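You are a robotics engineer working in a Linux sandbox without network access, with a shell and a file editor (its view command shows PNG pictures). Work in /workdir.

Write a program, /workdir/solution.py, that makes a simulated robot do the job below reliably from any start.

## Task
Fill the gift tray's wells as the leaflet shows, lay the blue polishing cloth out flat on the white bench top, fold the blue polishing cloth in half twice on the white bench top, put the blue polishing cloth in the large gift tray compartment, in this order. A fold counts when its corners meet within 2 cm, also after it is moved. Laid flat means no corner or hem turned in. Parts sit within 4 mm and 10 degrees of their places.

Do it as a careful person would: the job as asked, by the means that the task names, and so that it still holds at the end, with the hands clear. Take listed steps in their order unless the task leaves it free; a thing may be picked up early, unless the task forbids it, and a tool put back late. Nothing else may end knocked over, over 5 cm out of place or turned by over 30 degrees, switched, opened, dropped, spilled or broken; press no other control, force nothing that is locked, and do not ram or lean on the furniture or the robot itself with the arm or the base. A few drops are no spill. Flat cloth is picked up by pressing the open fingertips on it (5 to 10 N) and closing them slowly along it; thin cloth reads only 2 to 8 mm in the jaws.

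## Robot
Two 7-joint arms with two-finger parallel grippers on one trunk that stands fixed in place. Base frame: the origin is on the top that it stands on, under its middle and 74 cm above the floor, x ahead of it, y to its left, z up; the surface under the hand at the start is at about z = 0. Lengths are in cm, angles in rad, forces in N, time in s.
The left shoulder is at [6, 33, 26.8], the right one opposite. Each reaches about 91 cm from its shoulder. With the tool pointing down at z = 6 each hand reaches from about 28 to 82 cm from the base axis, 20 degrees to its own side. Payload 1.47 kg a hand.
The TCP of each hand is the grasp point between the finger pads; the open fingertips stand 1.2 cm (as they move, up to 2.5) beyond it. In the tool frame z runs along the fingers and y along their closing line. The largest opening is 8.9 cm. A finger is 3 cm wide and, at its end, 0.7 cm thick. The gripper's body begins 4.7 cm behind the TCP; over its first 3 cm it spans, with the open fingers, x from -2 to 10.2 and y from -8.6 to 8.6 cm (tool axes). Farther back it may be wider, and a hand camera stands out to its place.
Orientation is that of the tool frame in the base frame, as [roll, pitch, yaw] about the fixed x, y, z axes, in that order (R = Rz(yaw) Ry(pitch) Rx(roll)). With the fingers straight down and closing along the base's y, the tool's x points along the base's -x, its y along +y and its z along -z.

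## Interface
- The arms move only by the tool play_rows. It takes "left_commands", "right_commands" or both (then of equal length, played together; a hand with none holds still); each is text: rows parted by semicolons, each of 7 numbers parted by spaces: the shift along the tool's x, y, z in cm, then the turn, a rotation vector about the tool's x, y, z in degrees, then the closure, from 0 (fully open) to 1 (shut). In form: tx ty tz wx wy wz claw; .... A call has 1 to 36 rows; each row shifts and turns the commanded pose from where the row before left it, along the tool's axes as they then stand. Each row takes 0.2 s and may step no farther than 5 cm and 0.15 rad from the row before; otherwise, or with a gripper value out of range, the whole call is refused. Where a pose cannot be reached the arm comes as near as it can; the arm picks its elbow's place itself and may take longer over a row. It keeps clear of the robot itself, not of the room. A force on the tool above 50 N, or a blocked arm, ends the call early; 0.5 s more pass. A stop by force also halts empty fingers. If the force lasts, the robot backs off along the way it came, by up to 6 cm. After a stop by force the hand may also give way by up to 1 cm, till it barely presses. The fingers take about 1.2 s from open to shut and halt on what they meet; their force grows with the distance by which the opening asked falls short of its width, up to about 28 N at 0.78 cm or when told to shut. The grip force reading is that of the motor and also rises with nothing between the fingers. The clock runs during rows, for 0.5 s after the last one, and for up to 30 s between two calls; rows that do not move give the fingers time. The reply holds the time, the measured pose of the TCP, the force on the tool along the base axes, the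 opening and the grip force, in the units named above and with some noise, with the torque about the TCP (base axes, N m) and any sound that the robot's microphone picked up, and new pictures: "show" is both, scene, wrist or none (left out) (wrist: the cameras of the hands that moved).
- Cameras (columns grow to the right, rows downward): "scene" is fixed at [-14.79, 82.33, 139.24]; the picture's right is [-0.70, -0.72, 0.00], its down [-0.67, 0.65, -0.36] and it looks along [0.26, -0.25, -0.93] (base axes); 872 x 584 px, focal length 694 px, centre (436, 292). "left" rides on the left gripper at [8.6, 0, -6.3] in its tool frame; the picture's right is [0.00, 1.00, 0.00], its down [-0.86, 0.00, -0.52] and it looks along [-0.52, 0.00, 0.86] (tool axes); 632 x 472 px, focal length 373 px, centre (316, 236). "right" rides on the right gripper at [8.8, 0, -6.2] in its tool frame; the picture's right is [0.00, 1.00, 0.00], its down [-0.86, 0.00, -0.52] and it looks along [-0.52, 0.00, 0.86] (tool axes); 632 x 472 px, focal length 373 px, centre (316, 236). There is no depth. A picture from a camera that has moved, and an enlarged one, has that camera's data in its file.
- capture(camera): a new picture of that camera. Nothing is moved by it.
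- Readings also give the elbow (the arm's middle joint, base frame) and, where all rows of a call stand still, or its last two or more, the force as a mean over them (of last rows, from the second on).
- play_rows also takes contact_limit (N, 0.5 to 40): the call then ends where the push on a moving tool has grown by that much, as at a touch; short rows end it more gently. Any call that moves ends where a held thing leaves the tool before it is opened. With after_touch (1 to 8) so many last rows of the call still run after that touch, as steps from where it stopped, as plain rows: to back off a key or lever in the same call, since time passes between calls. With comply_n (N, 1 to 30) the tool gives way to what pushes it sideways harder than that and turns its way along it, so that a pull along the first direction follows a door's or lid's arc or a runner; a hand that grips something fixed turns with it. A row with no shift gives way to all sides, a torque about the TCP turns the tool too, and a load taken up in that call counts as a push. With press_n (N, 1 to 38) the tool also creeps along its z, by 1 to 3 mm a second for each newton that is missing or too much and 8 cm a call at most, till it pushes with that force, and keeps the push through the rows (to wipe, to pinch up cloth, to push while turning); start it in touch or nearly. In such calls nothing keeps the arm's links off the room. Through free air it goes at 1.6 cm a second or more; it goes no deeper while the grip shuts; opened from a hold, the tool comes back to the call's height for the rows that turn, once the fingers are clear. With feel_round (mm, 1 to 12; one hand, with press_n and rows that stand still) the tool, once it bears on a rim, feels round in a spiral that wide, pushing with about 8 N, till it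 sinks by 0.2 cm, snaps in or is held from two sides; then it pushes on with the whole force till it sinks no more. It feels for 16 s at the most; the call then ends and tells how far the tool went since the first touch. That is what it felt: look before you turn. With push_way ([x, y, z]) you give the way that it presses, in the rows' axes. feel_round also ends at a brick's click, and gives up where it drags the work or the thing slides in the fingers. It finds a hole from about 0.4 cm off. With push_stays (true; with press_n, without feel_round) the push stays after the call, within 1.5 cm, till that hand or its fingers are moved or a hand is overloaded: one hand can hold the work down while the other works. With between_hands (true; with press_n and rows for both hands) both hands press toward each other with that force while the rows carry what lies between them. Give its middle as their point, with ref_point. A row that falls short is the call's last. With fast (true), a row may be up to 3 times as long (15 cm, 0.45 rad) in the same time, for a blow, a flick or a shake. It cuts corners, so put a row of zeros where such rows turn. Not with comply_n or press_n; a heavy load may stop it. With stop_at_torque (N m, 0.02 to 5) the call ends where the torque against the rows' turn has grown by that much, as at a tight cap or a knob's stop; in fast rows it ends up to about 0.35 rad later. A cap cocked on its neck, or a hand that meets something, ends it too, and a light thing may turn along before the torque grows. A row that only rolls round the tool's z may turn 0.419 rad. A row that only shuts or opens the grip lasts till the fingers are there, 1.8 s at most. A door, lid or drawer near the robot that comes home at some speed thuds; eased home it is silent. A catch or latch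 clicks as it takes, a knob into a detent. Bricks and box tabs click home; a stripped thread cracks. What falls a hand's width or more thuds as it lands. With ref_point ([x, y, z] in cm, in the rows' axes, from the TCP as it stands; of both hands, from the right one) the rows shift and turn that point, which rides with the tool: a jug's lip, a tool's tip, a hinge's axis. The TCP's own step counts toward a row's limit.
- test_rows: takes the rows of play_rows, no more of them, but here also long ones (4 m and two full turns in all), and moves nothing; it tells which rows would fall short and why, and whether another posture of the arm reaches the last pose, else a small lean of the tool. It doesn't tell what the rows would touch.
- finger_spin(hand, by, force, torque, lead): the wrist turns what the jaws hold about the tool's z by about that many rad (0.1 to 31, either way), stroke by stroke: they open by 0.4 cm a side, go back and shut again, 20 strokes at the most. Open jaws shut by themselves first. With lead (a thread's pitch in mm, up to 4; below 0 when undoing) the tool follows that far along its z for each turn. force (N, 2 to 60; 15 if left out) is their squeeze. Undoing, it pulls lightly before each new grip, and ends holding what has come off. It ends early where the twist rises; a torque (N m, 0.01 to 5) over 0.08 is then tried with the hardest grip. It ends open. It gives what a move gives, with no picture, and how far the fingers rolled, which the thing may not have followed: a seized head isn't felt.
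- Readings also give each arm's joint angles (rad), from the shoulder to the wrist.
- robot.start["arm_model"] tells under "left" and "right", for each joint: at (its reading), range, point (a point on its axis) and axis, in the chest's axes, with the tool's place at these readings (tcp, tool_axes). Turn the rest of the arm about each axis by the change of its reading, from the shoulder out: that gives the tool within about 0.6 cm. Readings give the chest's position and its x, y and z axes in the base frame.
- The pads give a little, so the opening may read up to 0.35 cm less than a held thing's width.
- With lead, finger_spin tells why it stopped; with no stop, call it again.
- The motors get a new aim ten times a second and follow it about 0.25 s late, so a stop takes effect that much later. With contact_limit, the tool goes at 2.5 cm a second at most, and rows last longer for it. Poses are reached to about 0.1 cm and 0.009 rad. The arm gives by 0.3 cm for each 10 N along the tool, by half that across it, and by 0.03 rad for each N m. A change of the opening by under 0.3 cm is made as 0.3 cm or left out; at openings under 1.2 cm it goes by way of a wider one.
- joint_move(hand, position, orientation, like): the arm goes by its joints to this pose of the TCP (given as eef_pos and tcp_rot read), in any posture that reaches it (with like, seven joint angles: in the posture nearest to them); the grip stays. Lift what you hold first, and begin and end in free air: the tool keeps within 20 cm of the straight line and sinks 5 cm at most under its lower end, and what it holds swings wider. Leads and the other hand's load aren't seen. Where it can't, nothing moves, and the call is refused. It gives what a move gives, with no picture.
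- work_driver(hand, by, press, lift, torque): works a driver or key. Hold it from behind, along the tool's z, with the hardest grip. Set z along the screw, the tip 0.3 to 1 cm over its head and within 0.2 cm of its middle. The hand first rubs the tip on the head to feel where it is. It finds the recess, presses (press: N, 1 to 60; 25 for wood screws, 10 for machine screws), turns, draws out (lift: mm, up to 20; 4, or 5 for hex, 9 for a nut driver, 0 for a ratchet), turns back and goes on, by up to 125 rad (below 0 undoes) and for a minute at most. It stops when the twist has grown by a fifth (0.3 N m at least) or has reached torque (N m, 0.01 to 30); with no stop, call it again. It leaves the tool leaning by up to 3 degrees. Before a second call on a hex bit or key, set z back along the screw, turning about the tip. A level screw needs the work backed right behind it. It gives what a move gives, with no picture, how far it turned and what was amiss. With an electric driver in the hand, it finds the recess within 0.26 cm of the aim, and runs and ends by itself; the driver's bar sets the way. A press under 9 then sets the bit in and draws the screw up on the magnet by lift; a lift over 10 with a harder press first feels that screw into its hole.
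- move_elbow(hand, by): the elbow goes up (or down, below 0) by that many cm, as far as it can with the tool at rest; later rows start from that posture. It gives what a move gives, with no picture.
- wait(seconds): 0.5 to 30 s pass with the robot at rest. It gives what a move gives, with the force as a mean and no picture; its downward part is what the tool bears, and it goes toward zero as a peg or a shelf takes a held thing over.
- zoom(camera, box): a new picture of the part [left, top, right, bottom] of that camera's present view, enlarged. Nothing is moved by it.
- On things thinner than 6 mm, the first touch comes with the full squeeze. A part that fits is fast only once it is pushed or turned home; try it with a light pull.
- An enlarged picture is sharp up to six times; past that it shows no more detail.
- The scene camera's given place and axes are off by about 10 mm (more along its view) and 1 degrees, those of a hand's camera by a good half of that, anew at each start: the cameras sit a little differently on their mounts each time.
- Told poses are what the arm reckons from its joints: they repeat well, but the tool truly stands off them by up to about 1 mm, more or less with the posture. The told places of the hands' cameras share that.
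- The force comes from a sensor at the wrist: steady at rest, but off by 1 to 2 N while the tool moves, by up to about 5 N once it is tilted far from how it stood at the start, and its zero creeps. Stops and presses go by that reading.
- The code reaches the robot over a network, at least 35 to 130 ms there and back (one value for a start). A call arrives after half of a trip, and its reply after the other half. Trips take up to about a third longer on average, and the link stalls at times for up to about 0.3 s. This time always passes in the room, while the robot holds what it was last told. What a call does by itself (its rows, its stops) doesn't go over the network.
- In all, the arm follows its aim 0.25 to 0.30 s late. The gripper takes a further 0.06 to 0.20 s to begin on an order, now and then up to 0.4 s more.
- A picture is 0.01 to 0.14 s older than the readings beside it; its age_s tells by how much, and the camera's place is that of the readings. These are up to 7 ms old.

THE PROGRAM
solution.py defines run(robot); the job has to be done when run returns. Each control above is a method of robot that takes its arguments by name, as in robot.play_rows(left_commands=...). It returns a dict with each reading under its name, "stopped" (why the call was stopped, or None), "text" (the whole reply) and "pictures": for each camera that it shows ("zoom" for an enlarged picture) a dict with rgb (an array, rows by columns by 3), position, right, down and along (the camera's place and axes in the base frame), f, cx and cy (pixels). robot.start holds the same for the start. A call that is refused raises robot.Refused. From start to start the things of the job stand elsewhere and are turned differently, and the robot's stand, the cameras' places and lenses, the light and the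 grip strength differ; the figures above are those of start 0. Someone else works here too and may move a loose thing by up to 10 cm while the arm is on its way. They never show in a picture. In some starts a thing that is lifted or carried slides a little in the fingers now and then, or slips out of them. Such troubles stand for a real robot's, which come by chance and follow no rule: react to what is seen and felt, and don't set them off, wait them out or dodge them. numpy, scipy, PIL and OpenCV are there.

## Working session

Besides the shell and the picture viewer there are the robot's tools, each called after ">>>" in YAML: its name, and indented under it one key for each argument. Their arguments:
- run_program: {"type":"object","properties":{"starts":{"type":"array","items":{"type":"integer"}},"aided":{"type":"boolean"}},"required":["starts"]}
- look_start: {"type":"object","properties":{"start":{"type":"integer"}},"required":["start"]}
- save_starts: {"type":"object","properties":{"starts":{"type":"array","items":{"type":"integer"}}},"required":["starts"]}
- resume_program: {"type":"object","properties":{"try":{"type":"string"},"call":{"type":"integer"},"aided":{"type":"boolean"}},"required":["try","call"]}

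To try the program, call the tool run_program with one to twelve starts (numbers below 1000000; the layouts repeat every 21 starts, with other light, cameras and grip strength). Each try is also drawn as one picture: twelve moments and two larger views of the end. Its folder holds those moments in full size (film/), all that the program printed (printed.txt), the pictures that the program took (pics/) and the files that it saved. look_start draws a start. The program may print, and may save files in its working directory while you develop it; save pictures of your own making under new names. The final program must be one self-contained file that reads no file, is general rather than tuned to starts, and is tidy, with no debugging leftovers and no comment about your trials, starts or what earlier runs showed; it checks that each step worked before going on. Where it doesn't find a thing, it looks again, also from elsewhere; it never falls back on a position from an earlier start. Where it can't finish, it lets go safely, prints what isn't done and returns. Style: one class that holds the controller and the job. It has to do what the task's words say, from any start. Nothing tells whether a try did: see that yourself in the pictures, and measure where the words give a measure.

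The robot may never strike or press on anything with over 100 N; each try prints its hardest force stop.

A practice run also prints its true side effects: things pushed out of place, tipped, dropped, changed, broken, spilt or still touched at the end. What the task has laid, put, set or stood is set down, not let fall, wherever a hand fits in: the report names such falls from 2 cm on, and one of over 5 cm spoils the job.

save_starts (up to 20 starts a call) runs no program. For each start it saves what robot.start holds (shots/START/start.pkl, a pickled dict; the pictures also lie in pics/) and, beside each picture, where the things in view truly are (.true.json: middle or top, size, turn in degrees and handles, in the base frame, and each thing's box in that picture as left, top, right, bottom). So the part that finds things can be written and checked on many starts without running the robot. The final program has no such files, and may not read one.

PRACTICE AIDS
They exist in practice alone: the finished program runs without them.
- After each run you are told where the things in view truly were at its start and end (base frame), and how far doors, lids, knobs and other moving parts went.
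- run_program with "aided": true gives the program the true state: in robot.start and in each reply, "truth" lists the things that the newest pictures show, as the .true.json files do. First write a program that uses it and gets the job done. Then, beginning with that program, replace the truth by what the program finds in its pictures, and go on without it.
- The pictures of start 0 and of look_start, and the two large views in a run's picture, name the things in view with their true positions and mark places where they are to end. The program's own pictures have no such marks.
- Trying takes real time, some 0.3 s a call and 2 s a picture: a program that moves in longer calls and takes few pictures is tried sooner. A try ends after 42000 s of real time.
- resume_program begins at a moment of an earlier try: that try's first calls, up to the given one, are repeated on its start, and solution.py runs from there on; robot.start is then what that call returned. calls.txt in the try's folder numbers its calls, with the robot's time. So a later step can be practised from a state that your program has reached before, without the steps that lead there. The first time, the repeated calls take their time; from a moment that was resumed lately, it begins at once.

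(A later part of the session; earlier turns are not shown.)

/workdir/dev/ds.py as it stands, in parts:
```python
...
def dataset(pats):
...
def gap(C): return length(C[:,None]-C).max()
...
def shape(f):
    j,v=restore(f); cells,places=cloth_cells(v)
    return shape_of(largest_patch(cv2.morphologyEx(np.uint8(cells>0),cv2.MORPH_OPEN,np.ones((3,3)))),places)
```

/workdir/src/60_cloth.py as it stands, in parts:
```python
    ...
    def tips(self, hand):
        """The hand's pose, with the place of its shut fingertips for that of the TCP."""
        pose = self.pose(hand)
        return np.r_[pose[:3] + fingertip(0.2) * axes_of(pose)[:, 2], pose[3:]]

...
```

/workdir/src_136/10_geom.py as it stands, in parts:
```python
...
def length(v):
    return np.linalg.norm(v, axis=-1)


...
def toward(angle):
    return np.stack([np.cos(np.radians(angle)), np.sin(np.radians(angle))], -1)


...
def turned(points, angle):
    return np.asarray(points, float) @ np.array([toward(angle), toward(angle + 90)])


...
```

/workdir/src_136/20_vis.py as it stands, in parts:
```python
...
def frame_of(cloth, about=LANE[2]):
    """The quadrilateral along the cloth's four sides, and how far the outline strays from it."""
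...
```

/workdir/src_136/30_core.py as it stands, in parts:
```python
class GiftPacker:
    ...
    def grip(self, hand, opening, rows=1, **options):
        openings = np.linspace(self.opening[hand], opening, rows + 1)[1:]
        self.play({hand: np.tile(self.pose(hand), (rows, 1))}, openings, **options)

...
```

```bash
cd /workdir; cat > dev/gs.py <<'E'
exec(open('/workdir/dev/ds.py').read())
# gap story of each fold
np.set_printoptions(precision=1,floatmode='fixed',sign=' ')
for r in dataset(sys.argv[1:]):
    def d(C,h): return np.r_[turned((C[0]-C[1])[:2],-h)[::-1],turned((C[3]-C[2])[:2],-h)[::-1]][[0,2,1,3]]
    f=frame_of(shape(r.flat_f)); s=f'{r.name:8}{r.par} k{np.diff(length(f.corners[:2]-f.corners[2:]))[0]:4.1f}'
    if hasattr(r,'laid'): s+=f' laid{d(r.laid,-24)}'
    if hasattr(r,'bench'): s+=f' bench{d(r.bench,90)*[1,-1,1,1]} pair{(r.bench[2:].mean(0)-r.bench[:2].mean(0))} G{gap(r.bench):.1f}'
    for k in ('edge2','tray'):
        if hasattr(r,k): s+=f' {gap(getattr(r,k)):.1f}'
    print(s)
E
python3 dev/gs.py '136_*'; python3 dev/sz.py - '136_*' | cut -c1-100; grep -h RAISE runs/136_*/log.txt | sed 's/.*RAISE//' | sort | uniq -c | cut -c1-170
```

```text
136_100 shsh k 1.9 laid[ 0.7  1.6 -1.3 -0.3] bench[ 0.6  0.9 -0.6 -0.3] pair[-0.6  1.1  0.9] G1.8 2.1 2.0
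136_102 hshs k 1.9 laid[-0.6  0.5 -0.9 -1.1] bench[-0.3 -0.6 -0.9 -0.6] pair[-0.2 -0.1  0.9] G1.4 1.9 1.7
136_103 shsh k-0.8 laid[ 0.1  0.7 -0.8 -0.5] bench[-0.2  0.2 -0.5 -0.5] pair[-0.5  0.6  0.7] G1.4 2.0 1.9
136_104 hshs k 2.0 laid[-1.8 -4.0 -1.7 -0.8] bench[-1.5 -4.2 -2.0  0.2] pair[-0.1  0.2  0.9] G4.7 5.1 13.6
136_105 shsh k 0.8 laid[ 0.0  0.4  0.5 -0.3] bench[-0.1 -0.3  0.3 -0.5] pair[-0.2  0.6  0.1] G1.0 1.1 0.9
136_106 shsh k-0.2 laid[-0.7  0.6 -0.1  0.4] bench[-0.7 -0.0 -0.3  0.2] pair[ 0.3 -0.2  0.8] G1.2 1.5 1.1
136_107 shsh k-1.9 laid[-0.1  0.8  0.1 -0.7] bench[ 0.0  0.5  0.1 -0.6] pair[-0.6  0.8  0.7] G1.4 2.7 2.1
136_108 shsh k 0.6 laid[ 0.1  0.9 -0.1 -0.5] bench[ 0.1 -0.0 -0.5 -0.9] pair[-0.2 -0.6  0.3] G1.4 1.2 1.5
136_109 hshs k 1.5 laid[-0.8  0.3 -0.8  0.7] bench[-0.4 -1.0 -1.0 -0.0] pair[-0.6  0.8  0.4] G2.0 2.2 2.3
136_111 shsh k 0.9 laid[ 0.8  1.2 -0.5 -0.1] bench[ 0.5  0.5 -0.2  0.1] pair[ 0.1  0.2  0.5] G0.9 1.3 1.0
136_99  shsh k 0.7 laid[ 0.6  0.4 -0.8 -0.4] bench[ 0.4 -0.1 -0.6 -0.0] pair[ 0.4 -0.5  0.4] G0.9 1.4 0.7
136_start100 shsh
 bu [-0.0  0.6 -0.7  0.2] v [-0.8 -0.2  0.7  0.4] z [ 0.1  0.1  0.8  1.1] G 1.8
 bu [ 1.0  0.3 -0.6 -0.6] v [ 0.1  0.7 -0.7 -0.0] z [ 0.1  0.1  0.7  1.3] G 2.0
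 bu [ 1.0  0.4 -0.7 -0.7] v [ 0.2  0.7 -0.7 -0.0] z [-0.3 -0.7  0.1  0.9] G 2.1
 bu [ 0.8  0.2 -0.6 -0.6] v [ 0.3  0.9 -0.9 -0.2] z [ 0.6  0.6  1.1  1.4] G 2.0
136_start102 hshs
 bu [ 0.2 -0.1  0.2 -0.4] v [-0.4  0.5  0.3 -0.3] z [ 0.1  0.1  0.8  1.2] G 1.4
 bu [ 0.5 -0.3 -0.4  0.3] v [ 0.4  0.0  0.1 -0.5] z [ 0.1  0.1  1.0  1.2] G 1.4
 bu [ 0.5 -0.3 -0.5  0.2] v [ 0.4 -0.1  0.1 -0.5] z [-0.5 -0.1  0.8  1.2] G 1.9
  u [-5.0 -5.8 -5.7 -5.6] v [ 5.7  5.2  5.4  5.0] z [ 2.7  2.9  3.1  2.9] G 1.0 [-4.7  4.6  1.9]
 bu [ 0.4 -0.2 -0.3  0.2] v [ 0.6  0.1  0.0 -0.7] z [ 0.6  0.6  1.3  1.7] G 1.7
136_start103 shsh
 bu [ 0.3  0.1 -0.4 -0.2] v [-0.5 -0.0  0.6  0.1] z [ 0.1  0.1  0.6  0.9] G 1.4
 bu [ 0.7  0.2 -0.3 -0.4] v [ 0.5  0.3 -0.3 -0.5] z [ 0.1  0.1  0.5  1.1] G 1.8
 bu [ 0.7  0.3 -0.4 -0.6] v [ 0.6  0.3 -0.4 -0.6] z [-0.4 -0.6 -0.2  0.6] G 2.0
 bu [ 0.6  0.2 -0.3 -0.3] v [ 0.7  0.5 -0.5 -0.7] z [ 0.6  0.6  1.1  1.6] G 1.9
136_start104 hshs
 bu [ 0.8 -0.7  2.1 -2.1] v [-1.1  0.9  0.0  0.2] z [ 0.3  0.1  0.1  2.1] G 4.7
 bu [ 1.1 -0.6 -0.4 -0.1] v [ 1.1 -0.7  2.2 -2.5] z [ 0.2  0.1  0.1  2.1] G 5.1
 bu [ 1.2 -0.2 -0.2 -0.9] v [ 1.2 -0.8  2.0 -2.5] z [ 0.2 -0.7 -0.7  1.6] G 5.1
FAIL Traceback (most recent call last):
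136_start105 shsh
 bu [ 0.1  0.0  0.0 -0.2] v [-0.2 -0.5  0.5  0.0] z [ 0.1  0.2  0.2  0.3] G 1.0
 bu [ 0.3  0.5 -0.6 -0.1] v [ 0.2  0.1 -0.0 -0.2] z [ 0.1  0.2  0.1  0.3] G 1.1
 bu [ 0.3  0.5 -0.7 -0.2] v [ 0.2  0.1  0.1 -0.2] z [-0.2  0.2  0.2  0.3] G 1.1
  u [-5.8 -5.8 -5.8 -5.6] v [-4.5 -4.4 -5.1 -4.7] z [ 2.5  2.5  3.0  2.7] G 0.9 [-4.7 -4.6  1.9]
 bu [-0.4 -0.1  0.0  0.4] v [ 0.1  0.3 -0.6  0.0] z [ 0.6  0.7  0.7  0.8] G 0.9
136_start106 shsh
 bu [ 0.2 -0.5  0.1  0.1] v [-0.1  0.2 -0.2  0.0] z [ 0.1  0.1  0.6  1.1] G 1.2
 bu [ 0.2 -0.0  0.1 -0.1] v [ 0.2 -0.4  0.1  0.0] z [ 0.1  0.1  0.6  1.1] G 1.1
 bu [ 0.3  0.0  0.0 -0.3] v [ 0.2 -0.3  0.1  0.1] z [-0.9 -0.6 -0.2  0.5] G 1.5
 bu [-0.0 -0.1  0.1  0.1] v [ 0.5 -0.2 -0.0 -0.2] z [ 0.6  0.7  1.2  1.5] G 1.1
136_start107 shsh
 bu [ 0.3  0.3 -0.5 -0.0] v [-0.3 -0.4  0.7  0.1] z [ 0.1  0.2  0.6  1.2] G 1.4
 bu [ 0.5  0.5 -0.5 -0.6] v [ 0.6  0.5 -0.4 -0.8] z [ 0.1  0.2  0.6  1.4] G 2.2
 bu [ 0.6  0.5 -0.5 -0.6] v [ 0.7  0.5 -0.4 -0.8] z [-0.8 -0.7 -0.2  1.1] G 2.7
 bu [-0.7 -0.6  0.3  0.8] v [ 0.3  0.3 -0.3 -0.4] z [ 0.6  0.7  1.1  1.9] G 2.1
136_start108 shsh
 bu [ 0.1  0.2 -0.1 -0.1] v [ 0.0  0.5  0.1 -0.8] z [ 0.5  0.8  0.8  1.1] G 1.4
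 bu [ 0.1 -0.5 -0.2  0.5] v [ 0.1  0.1 -0.1 -0.2] z [ 0.5  0.7  0.8  1.2] G 1.2
 bu [ 0.1 -0.5 -0.2  0.5] v [ 0.0  0.1  0.0 -0.1] z [ 0.2  0.3  0.4  0.9] G 1.2
  u [-5.4 -5.6 -5.5 -5.3] v [-5.4 -5.9 -5.6 -5.0] z [ 2.9  3.4  3.3  2.7] G 1.2 [-4.7 -4.7  2.0]
 bu [ 0.0 -0.3 -0.1  0.4] v [ 0.0 -0.6 -0.1  0.7] z [ 1.2  1.5  1.4  1.7] G 1.5
136_start109 hshs
 bu [ 0.5  0.1  0.2 -0.8] v [-0.9  0.1  0.4  0.4] z [ 0.2  0.1  0.2  0.9] G 2.0
 bu [ 0.9  0.0 -0.5 -0.3] v [ 0.8  0.1  0.0 -1.0] z [ 0.2  0.2  0.1  0.8] G 2.2
 bu [ 0.9  0.1 -0.4 -0.4] v [ 0.8  0.2 -0.0 -0.9] z [-0.3 -0.5 -0.8  0.3] G 2.2
 bu [ 0.9  0.0 -0.6 -0.4] v [ 0.8  0.3 -0.0 -1.0] z [ 0.6  0.6  0.6  1.3] G 2.3
136_start111 shsh
 bu [-0.3  0.2 -0.2  0.3] v [-0.2 -0.0  0.1  0.2] z [ 0.1  0.2  0.6  0.7] G 0.9
 bu [ 0.4  0.1 -0.1 -0.4] v [-0.2  0.3 -0.2  0.2] z [ 0.1  0.2  0.6  0.7] G 1.1
 bu [ 0.4  0.2 -0.2 -0.5] v [-0.2  0.2 -0.3  0.1] z [-0.5 -0.5  0.2  0.4] G 1.3
 bu [ 0.2 -0.0  0.1 -0.1] v [-0.1  0.3 -0.3  0.0] z [ 0.6  0.7  1.2  1.6] G 1.0
136_start99 shsh
 bu [-0.4 -0.0  0.3  0.2] v [-0.1  0.5 -0.2 -0.2] z [ 0.1  0.7  0.7  0.8] G 0.9
 bu [ 0.3 -0.3  0.2 -0.2] v [-0.2  0.0  0.3 -0.1] z [ 0.1  0.6  0.7  0.7] G 0.9
 bu [ 0.7 -0.4  0.0 -0.2] v [-0.4  0.1  0.3 -0.1] z [-0.8  0.0  0.1  0.2] G 1.4
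 bu [ 0.1 -0.3  0.1  0.0] v [-0.1  0.1  0.2 -0.3] z [ 0.6  1.2  1.2  1.2] G 0.7
    300  no room for the left hand draw_out>bite>touch_down>best_way
      1  no room for the left hand finish_off>sharpen>__enter__>hand_at>best_way
      7  no room for the left hand finish_off>smooth_hems>__enter__>hand_at>best_way
      1  no room for the left hand smooth_hems>_smooth>stroke_out>stroke>best_way
      2  no room for the right hand finish_off>smooth_hems>__enter__>hand_at>best_way
      1  no room for the right hand lay_again>bite>touch_down>best_way
      1  no room for the right hand open_out>lay_by_hem>lay_edge>stroke>best_way
      1  no upright thimble was found <lambda>>fill_wells>pick_up>approach>seek
      1  stopped in row 11 (left hand): the arm was blocked (arm near the other arm); the commanded pose is now the measured one work>pack_cloth>square_up>steer>follow
      1  stopped in row 15 (left hand): the held thing left the tool; the commanded pose is now the measured one lay_by_hem>hang>steer>follow
      3  the cloth couldn't be laid flat run>run>work>pack_cloth>spread_cloth
     25  the cloth couldn't be pinched work>pack_cloth>spread_cloth>open_out>draw_out
      1  the cloth isn't folded neatly run>run>work>pack_cloth>see_folded
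```

```bash
cd /workdir && cat > tmp/t25.py <<'E'
exec(open('/workdir/dev/ds.py').read())
np.set_printoptions(precision=1,floatmode='fixed',sign=' ')
for r in dataset(sys.argv[1:]):
    if not hasattr(r,'bench'): continue
    f=frame_of(shape(r.edge1_f),0); st=frame_of(shape(r.strip_f),-114)
    end = f.corners[:2].mean(0) - st.sides[1::2].mean() * toward(f.heading)
    up=lambda C:C[2:].mean(0); lo=lambda C:C[:2].mean(0)
    print(f'{r.name:8}{r.par} n{r.ngrip} w{r.gw:.2f} h{f.heading:4.1f} seeLo{f.tips[0]-lo(r.edge1)[:2]} seeUp{[end[0],f.tips[3,1]]-up(r.edge1)[:2]} gripped{up(r.edge1)-r.grip[:3]} held{up(r.held)-r.end[:3]} freed{(up(r.freed)-r.end[:3])[:2]} bench{(up(r.bench)-r.end[:3])[:2]} loMove{(lo(r.bench)-lo(r.edge1))[:2]} pair{(up(r.bench)-lo(r.bench))[:2]}')
E
python3 tmp/t25.py '13[1-6]_*' '117_*'
```

```text
117_87  shsh n2 w0.23 h 2.9 seeLo[-0.3  0.2] seeUp[-0.4 -0.0] gripped[-1.4  4.6  0.7] held[ 1.1  4.7  0.9] freed[ 1.6  4.9] bench[ 1.6  5.0] loMove[ 0.0  0.2] pair[-0.4  0.5]
117_88  hshs n2 w0.28 h-2.0 seeLo[ 0.1 -0.0] seeUp[-0.6  0.2] gripped[-1.3  3.2  1.3] held[ 1.2  3.0  0.5] freed[ 2.2  3.1] bench[ 2.1  3.0] loMove[ 0.1  0.0] pair[ 0.1 -2.1]
117_89  shsh n2 w0.32 h 2.9 seeLo[ 0.3  0.3] seeUp[-0.1  0.4] gripped[-1.8  4.2 -0.3] held[ 1.8  4.0  0.5] freed[ 2.1  4.5] bench[ 2.2  4.4] loMove[ 0.1  0.0] pair[ 0.9 -0.8]
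117_90  hshs n2 w0.24 h 0.4 seeLo[ 0.3 -0.6] seeUp[ 0.0 -0.2] gripped[-1.8  4.5 -1.1] held[ 1.7  4.5  1.0] freed[ 2.6  4.3] bench[ 2.6  4.5] loMove[ 0.2  0.0] pair[ 0.8 -0.3]
117_91  shsh n2 w0.28 h 0.3 seeLo[-0.0 -0.1] seeUp[-0.0 -0.6] gripped[-1.6  4.3  0.0] held[ 1.6  4.2  1.0] freed[ 2.6  4.3] bench[ 2.6  4.4] loMove[-0.1  0.1] pair[ 1.3 -1.0]
117_92  hshs n2 w0.23 h 1.1 seeLo[ 0.3 -0.3] seeUp[-0.4 -0.8] gripped[-1.4  3.7  1.4] held[ 1.9  3.8  0.6] freed[ 2.2  4.3] bench[ 2.2  4.5] loMove[ 0.2  0.1] pair[ 0.3 -0.4]
117_92  shsh n2 w0.19 h 0.7 seeLo[-0.2  0.1] seeUp[-0.0 -0.1] gripped[-1.7  4.5 -0.2] held[ 2.0  4.3  0.5] freed[ 2.2  4.8] bench[ 2.3  5.0] loMove[ 0.1  0.1] pair[ 0.3 -0.1]
117_93  hshs n2 w0.24 h 2.1 seeLo[ 0.3 -0.1] seeUp[-0.3 -0.0] gripped[-1.5  4.0  1.4] held[ 1.8  3.9  0.5] freed[ 2.3  4.4] bench[ 2.4  4.2] loMove[ 0.1 -0.0] pair[ 1.1 -1.0]
117_94  shsh n2 w0.23 h 1.4 seeLo[-0.5  0.3] seeUp[-0.3  0.4] gripped[-1.6  4.3 -0.7] held[ 1.4  4.3  0.9] freed[ 2.0  4.7] bench[ 2.1  4.8] loMove[ 0.0  0.0] pair[ 0.6 -0.1]
117_95  shsh n2 w0.24 h 0.4 seeLo[-0.0  0.0] seeUp[-0.2 -0.3] gripped[-1.7  4.2 -0.3] held[ 1.2  4.0  1.3] freed[ 2.2  4.2] bench[ 2.5  4.5] loMove[ 0.0  0.0] pair[ 0.9 -0.5]
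117_97  shsh n2 w0.31 h 1.8 seeLo[ 0.3  0.0] seeUp[-1.0  0.6] gripped[-0.8  3.9  0.0] held[ 1.1  4.0  0.4] freed[ 1.7  4.5] bench[ 1.7  4.6] loMove[ 0.1  0.0] pair[ 0.3 -0.4]
117_98  shsh n2 w0.24 h 0.7 seeLo[-0.1  0.0] seeUp[-0.2 -0.3] gripped[-1.2  3.9 -0.2] held[ 1.4  3.8  0.5] freed[ 1.5  4.2] bench[ 1.7  4.5] loMove[ 0.0  0.4] pair[ 0.5 -0.4]
131_97  shsh n2 w0.37 h 1.7 seeLo[ 0.1  0.1] seeUp[-0.9 -0.2] gripped[-0.8  4.4  0.0] held[ 1.1  4.4  0.5] freed[ 1.6  5.2] bench[ 1.5  5.3] loMove[ 0.0  0.0] pair[-0.1  0.8]
132_97  shsh n2 w0.25 h 1.5 seeLo[-0.2  0.0] seeUp[-0.7  0.2] gripped[-0.8  4.4  0.2] held[ 1.0  4.4  0.3] freed[ 1.6  4.9] bench[ 1.6  5.0] loMove[ 0.0  0.0] pair[-0.2  0.1]
133_90  hshs n2 w0.24 h 1.1 seeLo[ 0.1  0.1] seeUp[ 0.2 -0.3] gripped[-1.9  4.6 -0.2] held[ 1.7  4.0  0.9] freed[ 1.9  4.4] bench[ 2.1  4.8] loMove[ 0.1  0.1] pair[ 0.5  0.1]
134_90  hshs n2 w0.24 h 1.2 seeLo[ 0.2 -0.3] seeUp[-0.4  0.1] gripped[-1.5  3.8 -0.6] held[ 1.4  3.4  1.0] freed[ 1.6  3.7] bench[ 1.7  3.8] loMove[ 0.1  0.1] pair[-0.2 -0.8]
136_100 shsh n2 w0.25 h 0.9 seeLo[-0.0  0.6] seeUp[-0.3 -0.3] gripped[-1.6  4.5  0.5] held[ 1.4  4.5  1.1] freed[ 1.7  4.8] bench[ 1.7  5.0] loMove[ 0.1 -0.0] pair[-0.6  1.1]
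136_102 hshs n2 w0.33 h 0.3 seeLo[-0.0  0.1] seeUp[ 0.2  0.3] gripped[-2.1  4.0  0.6] held[ 1.9  4.0  1.1] freed[ 2.3  4.3] bench[ 2.2  4.6] loMove[ 0.2  0.2] pair[-0.2 -0.1]
136_103 shsh n2 w0.24 h 1.8 seeLo[-0.3  0.2] seeUp[-0.1 -0.1] gripped[-1.6  4.5 -0.0] held[ 1.4  4.5  0.8] freed[ 1.6  5.0] bench[ 1.6  5.1] loMove[-0.0 -0.0] pair[-0.5  0.6]
136_104 hshs n2 w0.27 h 1.6 seeLo[ 0.6 -0.8] seeUp[-1.2 -0.2] gripped[-0.6  2.4  0.7] held[ 0.4  2.5  1.2] freed[ 1.5  3.6] bench[ 1.6  3.5] loMove[ 0.2  0.1] pair[-0.1  0.2]
136_105 shsh n2 w0.24 h 3.8 seeLo[-0.1  0.2] seeUp[ 0.0 -0.2] gripped[-1.6  4.0  0.6] held[ 1.6  4.2  0.8] freed[ 1.8  4.8] bench[ 1.8  4.8] loMove[ 0.1  0.2] pair[-0.2  0.6]
136_106 shsh n2 w0.29 h 2.4 seeLo[ 0.0  0.0] seeUp[-0.1  0.2] gripped[-1.7  4.5 -0.4] held[ 1.2  4.5  1.4] freed[ 2.0  4.6] bench[ 2.3  4.9] loMove[ 0.0  0.2] pair[ 0.3 -0.2]
136_107 shsh n2 w0.24 h 0.9 seeLo[-0.3  0.1] seeUp[-0.4 -0.2] gripped[-1.6  4.5 -0.1] held[ 1.4  4.3  0.8] freed[ 1.9  4.8] bench[ 1.9  5.0] loMove[ 0.0  0.0] pair[-0.6  0.8]
136_108 shsh n2 w0.27 h 1.9 seeLo[ 0.2 -0.0] seeUp[-0.6  0.2] gripped[-1.1  3.7  0.2] held[ 1.0  3.8  0.6] freed[ 1.5  3.9] bench[ 1.7  3.9] loMove[ 0.3  0.3] pair[-0.2 -0.6]
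136_109 hshs n2 w0.24 h 1.5 seeLo[-0.5  0.4] seeUp[-0.2  0.1] gripped[-1.4  3.8  1.3] held[ 1.7  3.9 -0.2] freed[ 1.7  4.5] bench[ 1.7  4.8] loMove[ 0.2  0.1] pair[-0.6  0.8]
136_111 shsh n2 w0.21 h 1.4 seeLo[-0.1  0.1] seeUp[ 0.1  0.1] gripped[-2.2  4.7 -0.6] held[ 2.0  4.5  1.3] freed[ 2.7  5.1] bench[ 2.8  5.2] loMove[ 0.1  0.0] pair[ 0.1  0.2]
136_99  shsh n2 w0.19 h 0.6 seeLo[ 0.5 -0.2] seeUp[ 0.0 -0.0] gripped[-2.0  4.2 -0.5] held[ 1.8  4.2  1.2] freed[ 2.5  4.4] bench[ 2.5  4.5] loMove[ 0.3  0.5] pair[ 0.4 -0.5]
```

```bash
cd /workdir; ls; wc -l src/*.py; cat mk.sh; cat src/00_head.py src/80_job.py
```

```text
__pycache__
dev
l.sh
mk.sh
montage.py
n.sh
pics
runs
s.sh
shots
solution.py
src
src_077
src_078
src_091
src_094
src_096
src_100
src_101
src_105
src_117
src_125
src_136
start0
tab.py
tmp
v.sh
   74 src/00_head.py
  126 src/10_geom.py
  276 src/20_vis.py
  202 src/30_core.py
   95 src/40_look.py
  237 src/50_parts.py
  346 src/60_cloth.py
  142 src/70_fold.py
   41 src/80_job.py
 1539 total
cat src/[0-8]*.py dev/dbg.py "$@" > solution.py; python3 -m py_compile solution.py
"""Pack a gift set: seat six parts in the tray, then spread, fold and stow the cloth.

Lengths are in cm and angles in degrees. A hand pose is the vector
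[x, y, z, yaw, lean_x, lean_y]: yaw is the heading that the hand's camera looks along,
and lean is the way and the angle by which the wrist leans from upright.
"""
from contextlib import contextmanager, suppress
from types import SimpleNamespace

import cv2
import numpy as np
from scipy.optimize import least_squares
from scipy.spatial.transform import Rotation

STEPS = ["filling the wells", "laying the cloth out flat", "folding it twice", "putting it in the large compartment"]

# The robot.
LEFT, RIGHT = "left", "right"
OTHER = {LEFT: RIGHT, RIGHT: LEFT}
SHOULDER = {LEFT: np.array([6.0, 33.0, 26.8]), RIGHT: np.array([6.0, -33.0, 26.8])}
LINKS = np.array([[0, 0, 0], [0, 0, 0], [0, 0, 29.3], [5.25, 0, 0], [-7.75, 0, 34.26], [0, 0, 0], [-7.6, 0, 9.7], [0, 0, 14.98]])
JOINT_SENSE = {LEFT: np.array([-1, 1, -1, 1, -1, 1, -1]), RIGHT: np.ones(7)}
JOINT_RANGE = np.array([[-3.0, -2.0, -3.0, 0.6, -3.0, -1.6, -2.9], [3.0, 2.0, 3.0, 3.15, 3.0, 3.0, 2.9]])
ARM_SPHERES = [  # link, centre in that link's frame, radius
    [3, 0, -2, 0, 7.5], [3, -7.75, -2, 1.3, 6.0], [3, -7.75, 0, 8.3, 5.2], [3, -7.75, 0, 12, 5.0],
    [4, 0, 0, -19, 5.0], [4, 0, -1, -16, 4.8], [4, 0, -2, -13, 4.8], [4, 0, -3.5, -10, 4.7], [4, 0, -5, -7, 4.6],
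    [4, 0, -5, -3.5, 4.6], [4, 0, -5, 0, 4.6], [5, 0, 0, 0, 4.8], [5, -3.8, 0, 0, 4.6],
    [7, 0, 0, -27, 4.4], [7, 0, 0, -23.5, 4.4], [7, 0, 0, -20, 4.4], [7, 0, 0, -16, 4.4],
    [7, 0, -2, -11, 4.0], [7, 0, 2, -11, 4.0], [7, 5.5, 0, -10, 1.5], [7, 8.7, 0, -6.3, 2.3], [7, 10, 0, -8.4, 2.4]]
OPEN = 8.9

# The fixed room: walls and the window sill that overhangs the bench.
BACK_WALL_X, SIDE_WALL_Y, FRONT_EDGE_X = 63.6, 103.0, -4.4
SILL = np.array([[42.0, -200.0, 36.3], [70.0, 29.7, 39.6]])

# The leaflet's dark drawings, as [leftward, up its slope] from the middle of its foot.
LEAFLET_SLOPE = np.array([0.454, 0.0, 0.891])
LEAFLET_DRAWINGS = np.array([[[11.5, 12.9], [4.4, 11.0], [8.5, 1.5], [15.8, 4.0]],
                             [[-6.8, 11.7], [-13.1, 11.7], [-13.1, 1.3], [-6.8, 1.3]],
                             [[14.3, 24.2], [8.7, 22.8], [12.2, 14.6], [17.8, 16.2]]])

# The tray, in its own frame: x points from the large compartment to the wells.
TRAY_HALF, TRAY_RIM, FOAM_TOP, TRAY_FLOOR = np.array([16.25, 10.0]), 2.2, 1.52, 0.45
COMPARTMENT = np.array([-6.25, 0.0])

# The leaflet's plan in the order of its steps: the part, its well's middle and half its width.
WELLS = [SimpleNamespace(kind=kind, xy=np.array(xy), half=half) for kind, xy, half in [
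    ("brooch", (12.7, -6.4), 1.87), ("phial", (12.7, 0.0), 1.37), ("pot", (12.7, 6.4), 2.1),
    ("thimble", (6.6, 0.0), 1.04), ("ring", (6.6, 6.4), 2.1), ("ring", (6.6, -6.4), 2.1)]]

# Each part's size, and the [z, radius] outlines of its coloured piece and of the rest, where that may bound the colour.
PARTS = {kind: SimpleNamespace(width=width, height=height, profile=profile, rest=rest) for kind, width, height, profile, rest in [
    ("brooch", 3.6, 2.5, [[2.38, 1.2], [2.53, 1.11]], None),
    ("phial", 2.6, 5.2, [[0.0, 1.05], [3.2, 1.27]], [[3.82, 0.92], [5.1, 0.95]]),
    ("pot", 4.0, 3.1, [[2.0, 1.87], [2.58, 1.95]], None),
    ("thimble", 2.0, 2.7, [[-0.2, 0.84], [2.3, 0.82]], None),
    ("ring", 4.0, 2.8, [[2.52, 2.01], [2.6, 2.01]], [[0.05, 2.0], [2.6, 2.01]])]}
GRASP_HEIGHT, CARRY_LIFT = 1.2, 4.6

# Where the hands wait and look from, and how far aside they go to look again.
HOME = {LEFT: np.array([32.0, 58.0, 24.0, -135.0, 0.0, 0.0]), RIGHT: np.array([27.0, -4.0, 26.0, -120.0, 0.0, 0.0])}
PARKED = np.array([30.0, -30.0, 24.0, -150.0, 0.0, 0.0])
SURVEY_POSES = [[22, 70, 32, 0, -22, 0], [32, 52, 34, -90, 0, -18], [20, 83, 34, -90, 0, -18]]
NUDGES = [(0.0, 0.0), (-5.0, -9.0), (6.0, -3.0)]

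# The cloth is worked in the lane: the strip of bench, as [x, y, heading], that both hands reach.
CLOTH_SIDE = 28.7
FOLD_GRIPS = [12.8, 11.2]  # how far from the flat cloth's middle the hands pinch it, and where they try next
FLAT_TOLERANCES = np.interp(range(28), [0, 18, 27], [0.65, 0.8, 1.3])  # what a flat corner may lack, in each round of spreading
CLOTH_TRIES = 4
LANE = np.array([34.7, 25.0, -24.0])
SIDE = {LEFT: 1, RIGHT: -1}
LOOKOUTS = {LEFT: [[32, 22, 44, -114, -9, -19], [41, 38, 44, -114, -7, -15], [24, 62, 40, -90, 0, -16], [8, 72, 40, -90, 0, 0]],
            RIGHT: [[29, 23, 28, -90, 0, -10], [29, 12, 26, -255, 0, 0]]}

    # ------------------------------------------------------------------ the job

    def pack_cloth(self):
        """One go at the cloth's three steps, each checked by eye."""
        self.done = 1
        frame = self.spread_cloth()
        self.done = 2
        self.fold_lengthwise(self.square_up(frame))
        self.stand_back()
        frame = self.fold_across(self.see_folded(1, LANE[2] - 90))
        self.done = 3
        self.survey()
        self.lay_in_tray(frame)
        frame = self.see_folded(2, self.tray[2], self.on_tray(COMPARTMENT))
        if length(frame.middle - self.on_tray(COMPARTMENT)) > 3.5:
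            raise RuntimeError("the cloth doesn't lie within the compartment")
        self.done = 4

    def work(self):
        self.find_bearings()
        self.fill_wells()
        self.go_home(LEFT)
        del self.clutter["cloth"]
        for _ in range(CLOTH_TRIES - 1):
            with suppress(RuntimeError):
                return self.pack_cloth()
        self.pack_cloth()

    def run(self):
        """Do the job; where it can't be finished, let go safely and tell what isn't done."""
        try:
            self.work()
        except Exception as trouble:
            print(f"Stopped, because {trouble}. Not done: {'; '.join(STEPS[self.done:])}.")
            with suppress(RuntimeError, self.robot.Refused):
                self.stand_back()


def run(robot):
    GiftPacker(robot).run()
```

```bash
cd /workdir; cat src/70_fold.py
```

```text
    # ------------------------------------------------------------------ folding and stowing the cloth

    def square_up(self, frame):
        """Hold the flat cloth and smooth it out along its shorter diagonal, too far since it springs back. Gives its new frame."""
        skew = length(frame.corners[1] - frame.corners[3]) - length(frame.corners[0] - frame.corners[2]) - 0.5
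        if abs(skew) < 0.5:
            return frame
        near, corner = (RIGHT, 2) if skew > 0 else (LEFT, 3)
        way = unit(frame.corners[corner] - frame.middle)
        tips = [pose_at(frame.middle + (13.5 if hand == near else -8.5) * way, 0.4, frame.heading - 90, lean)
                for hand, lean in zip(SIDE, [(0, 13), (-10, -6)])]
        outs = np.linspace(-0.3, 1, 20).clip(0) * min(1.5 * abs(skew) + 0.8, 4.2)
        with suppress(RuntimeError):
            for hand, above in zip(SIDE, self.abreast(-2, 7, 26, (-90, -90), 12)):
                self.travel(hand, above, 1.3)
            self.steer(SIDE, [[raised(tip, 2.2) for tip in tips], tips], 1.2)
            self.play({hand: [shifted(self.pose(hand), (hand == near) * out * way) for out in outs] for hand in SIDE}, press_n=6)
        self.stand_back()
        return frame_of(self.see_cloth())

    def fold_lengthwise(self, frame):
        """Pinch up the cloth along its middle so that it hangs double, and draw it down with its hems trailing."""
        way = heading([1, -1, -1, 1] @ frame.corners) - 90
        reaches = {LEFT: self.fold_reach(frame) or 10.0, RIGHT: -self.fold_grips[0]}
        apart = reaches[LEFT] - reaches[RIGHT]
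        spots = {hand: SimpleNamespace(xy=frame.middle + turned([0.17, reach], way), inward=way) for hand, reach in reaches.items()}
        self.touch_down(spots, dict.fromkeys(SIDE, way - 90), 2.0, 4.0, 0.0)
        if not self.pinch(spots, 4.0, 0.0) or max(map(self.width, SIDE)) > 0.38:
            self.play({hand: [self.pose(hand)] * 14 for hand in SIDE}, np.linspace(0.0, 5.0, 14).clip(1.3, 4.4), press_n=8)
            self.fold_grips.reverse()
            raise RuntimeError("the cloth's middle couldn't be pinched into a single pleat")
        self.steer(SIDE, [[raised(self.tips(hand), 3.0) for hand in SIDE], self.abreast(4, 10, apart, (-90, -90), 5)], 1.8)
        arc = [(9.5, 14.5, 8, 14), (8.5, 13, 8, 13), (2.5, 12.5, 8, 10), (-2, 11, 8, 10), (-5.3, 7.7, 10, 15), (-8, 3.8, 15, 17), (-9.3, 1.2, 17, 20)]
        self.steer(SIDE, [self.abreast(along, z, apart, (-90, -90), splay, back) for along, z, splay, back in arc], 1.5)
        self.slip_off(SIDE, -toward(LANE[2]), 1.0)

    def slide(self, *places):
        """Press on the folded cloth and slide it through places of [x, y, its heading]."""
        def pressing(x, y, turn):
            lean = np.interp(length([x, y] - SHOULDER[LEFT][:2]), [15, 28], [25, 0])
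            return tip_pose((x, y), 0.3 + 1.5 * np.sin(np.radians(lean)), turn - 90, lean * toward(turn + 90), 5.0)

        flat = self.steps([pose_at(place, 0, place[2] - places[-1][2]) for place in [*places[:1] * 4, *places]], 2.0, 5.0)
        path = np.array([pressing(*pose[[0, 1, 3]]) for pose in flat])
        if self.margin({LEFT: path}, 5.0) < -0.7:
            raise RuntimeError("no room to slide the cloth")
        self.travel(LEFT, shifted(path[0], z=2.0), 5.0)
        self.lower(LEFT, path[0][2] - 0.6, 3, 0.25)
        self.play({LEFT: shifted(path, z=self.pose(LEFT)[2] - path[0][2])}, press_n=7)
        self.play({LEFT: [shifted(self.pose(LEFT), z=z) for z in (0.7, 1.5, 1.5, 1.5)]})
        self.lift_off([LEFT])

    def see_folded(self, folds, about, xy=None):
        """The frame of the cloth, which should lie folded so many times, lengthwise along about this heading."""
        close = [pose_at(np.add(xy, [0, aside]), 32, -90, (0, lean)) for aside, lean in [(7, -10), (11, 0)] if xy is not None]
        frame = frame_of(self.see_cloth(first=close), about)
        if frame.stray > 2.5 or abs(frame.sides - CLOTH_SIDE / np.array([2, folds, 2, folds])).max() > 2.8:
            raise RuntimeError("the cloth isn't folded neatly")
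        return frame

    def passage(self):
        """The y at which the folded cloth passes between the left arm's foot and the tray, to the bench's front edge."""
        foot = SHOULDER[LEFT][1] + 6.3
        return min(foot + 11.0, (foot + self.on_tray([[-16.25, -10.0], [-5.0, -10.0]])[:, 1].min()) / 2)

    def slide_to(self, frame, *places):
        """Slide the folded cloth, by the middle of its near square, through places till it is seen at the last. Gives its frame."""
        size, goal = frame.sides[1::2].mean(), places[-1]
        for tried in range(6):
            spot = np.r_[frame.corners[:2].mean(0) - (size - 7.2) * toward(frame.heading), frame.heading]
            if (abs(spot - goal) < np.array([0.5, 1.5, 5]) * (1 + tried / 4)).all():
                return frame
            legs = places[:-1] if abs(spot[2] - goal[2]) > 45 else [goal]
            self.slide(spot, *legs)
            frame = self.see_folded(round(CLOTH_SIDE / size), goal[2], (legs[-1][0] + size / 2 - 4, goal[1]))
        raise RuntimeError("the cloth couldn't be slid to the edge")

    def take_overhang(self, xy, way, thickest):
        """Grip by its faces the cloth that overhangs this way, flat enough to clamp all its layers. Gives the place of the grip."""
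        def beside(out, aside, z, lean):
            return tip_pose(xy + turned([out, -aside], way), z, way - 270, lean * toward(way))

        self.travel(LEFT, beside(6.8, 0, 8, 60), 6.0)
        for aside, z in [(0, 0.1), (-0.9, -0.6), (0.8, 0.7), (-1.8, 0.1), (-0.4, -0.9)]:
            self.move(LEFT, beside(6.8, aside, 1.0, 78))
            self.play({LEFT: self.steps([self.pose(LEFT), beside(0, aside, z, 78)], 1.0)}, contact_limit=4)
            self.grip(LEFT, 0.0, 6)
            self.grip(LEFT, 0.0, 2)
            if self.holds_cloth([LEFT]) and self.width(LEFT) < thickest:
                return self.tips(LEFT)[:2]
            self.grip(LEFT, 6.0)
        self.move(LEFT, beside(6.8, 0, 1.0, 78), beside(6.8, 0, 8, 60))
        raise RuntimeError("the overhanging cloth couldn't be gripped")

    def fold_across(self, strip):
        """Slide the doubled cloth's end over the bench's edge, take it there and lay it on the other end. Gives the new frame."""
        y = self.passage()
        frame = self.slide_to(strip, [31, 38, -85], [22, y - 6, -40], [17, y - 2, -15], [13, y, 0], [FRONT_EDGE_X + 4.2, y, 0])
        end = frame.corners[:2].mean(0) - strip.sides[1::2].mean() * toward(frame.heading)
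        start = self.take_overhang((FRONT_EDGE_X - 0.7, end[1] + 2.3), 180, 0.6)
        change = frame.tips[0] + (start - [end[0], frame.tips[3, 1]]) * [-1, 1] - [0.33, 0.27] - start
        arc = [(0.06, 3.5, -60), (0.24, 8, -35), (0.5, 9.5, -5), (0.8, 7.3, 22), (1, 3.8, 40), (1, 1.6, 45)]
        self.steer([LEFT], [[pose_at(start + share * change, z, -90, (lean, 1.5 * z - 2))] for share, z, lean in arc], 1.8)
        self.slip_off([LEFT], toward(0), 1.0)
        self.pat(frame.corners[0] - [[1.8, 7.2], [1.8, 2.0]])
        return self.see_folded(2, 0, frame.middle + [9, 0])

    def slip_off(self, hands, out, rise):
        """Open the leaning hands a little, and draw their lower fingers out from under the cloth."""
        ways = []
        for pose in map(self.pose, hands):
            across = axes_of(pose)[:, 1]
            freed = pose + np.r_[0.9 * np.sign(across[2]) * across, 0, 0, 0]
            ways.append([pose, pose, freed, freed, shifted(freed, 3.2 * out, rise), shifted(freed, 4.2 * out, 5.5)])
        self.follow(dict(zip(hands, self.steps(np.swapaxes(ways, 0, 1), 0.7).swapaxes(0, 1))), 1.8)

    def pat(self, places):
        """Press the folded cloth's layers together at these places."""
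        for xy in places:
            above = tip_pose(xy, 5.0, -90)
            self.travel(LEFT, above, 1.3)
            self.lower(LEFT, above[2] - 4.7, 3, 0.3)
            self.move(LEFT, above)

    def lay_in_tray(self, packet):
        """Take the folded cloth by its four corners, so that they stay together, and draw it down across the compartment."""
        y = min(self.passage() - 0.9, 48.0)
        packet = self.slide_to(packet, [15, y + 0.6, 0], [21, y - 1, 0], [21, y - 1, 103], [15.5, y + 3.1, 107], [FRONT_EDGE_X + 4.9, y, 103])
        way = packet.heading + 45
        xy = packet.middle + toward(way) * (FRONT_EDGE_X - 1.3 - packet.middle[0]) / toward(way)[0]
        self.take_overhang(xy, way, 1.3)
        lift = [(2, 0, 5, 60), (7, 2, 11, 40), (10, 8, 16, 28), (11, 16, 22, 14)]
        self.move(LEFT, *(tip_pose(xy - back * toward(way) + [0, aside], z, way - 270, lean * toward(way - 1.5 * aside))
                          for back, aside, z, lean in lift), step=2.0)
        arc = [(-12, 22, 0), (-12, 18, 5), (-7.5, 15.8, 20), (-2.5, 12.3, 35), (2.6, 7, 45), (5.2, 3.2, 45), (6.6, 1.9, 45)]
        ways = [[tip_pose(self.on_tray(COMPARTMENT) + out * toward(way), z, way - 270, lean * toward(way)) for out, z, lean in arc]
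                for way in self.tray[2] + np.array([135, 225])]
        above, *down = self.best_way(LEFT, ways, self.width(LEFT), ["tray"])
        self.move(LEFT, above)
        self.move(LEFT, *down, step=1.5)
        self.slip_off([LEFT], unit(down[-1][4:]), 1.8)
```

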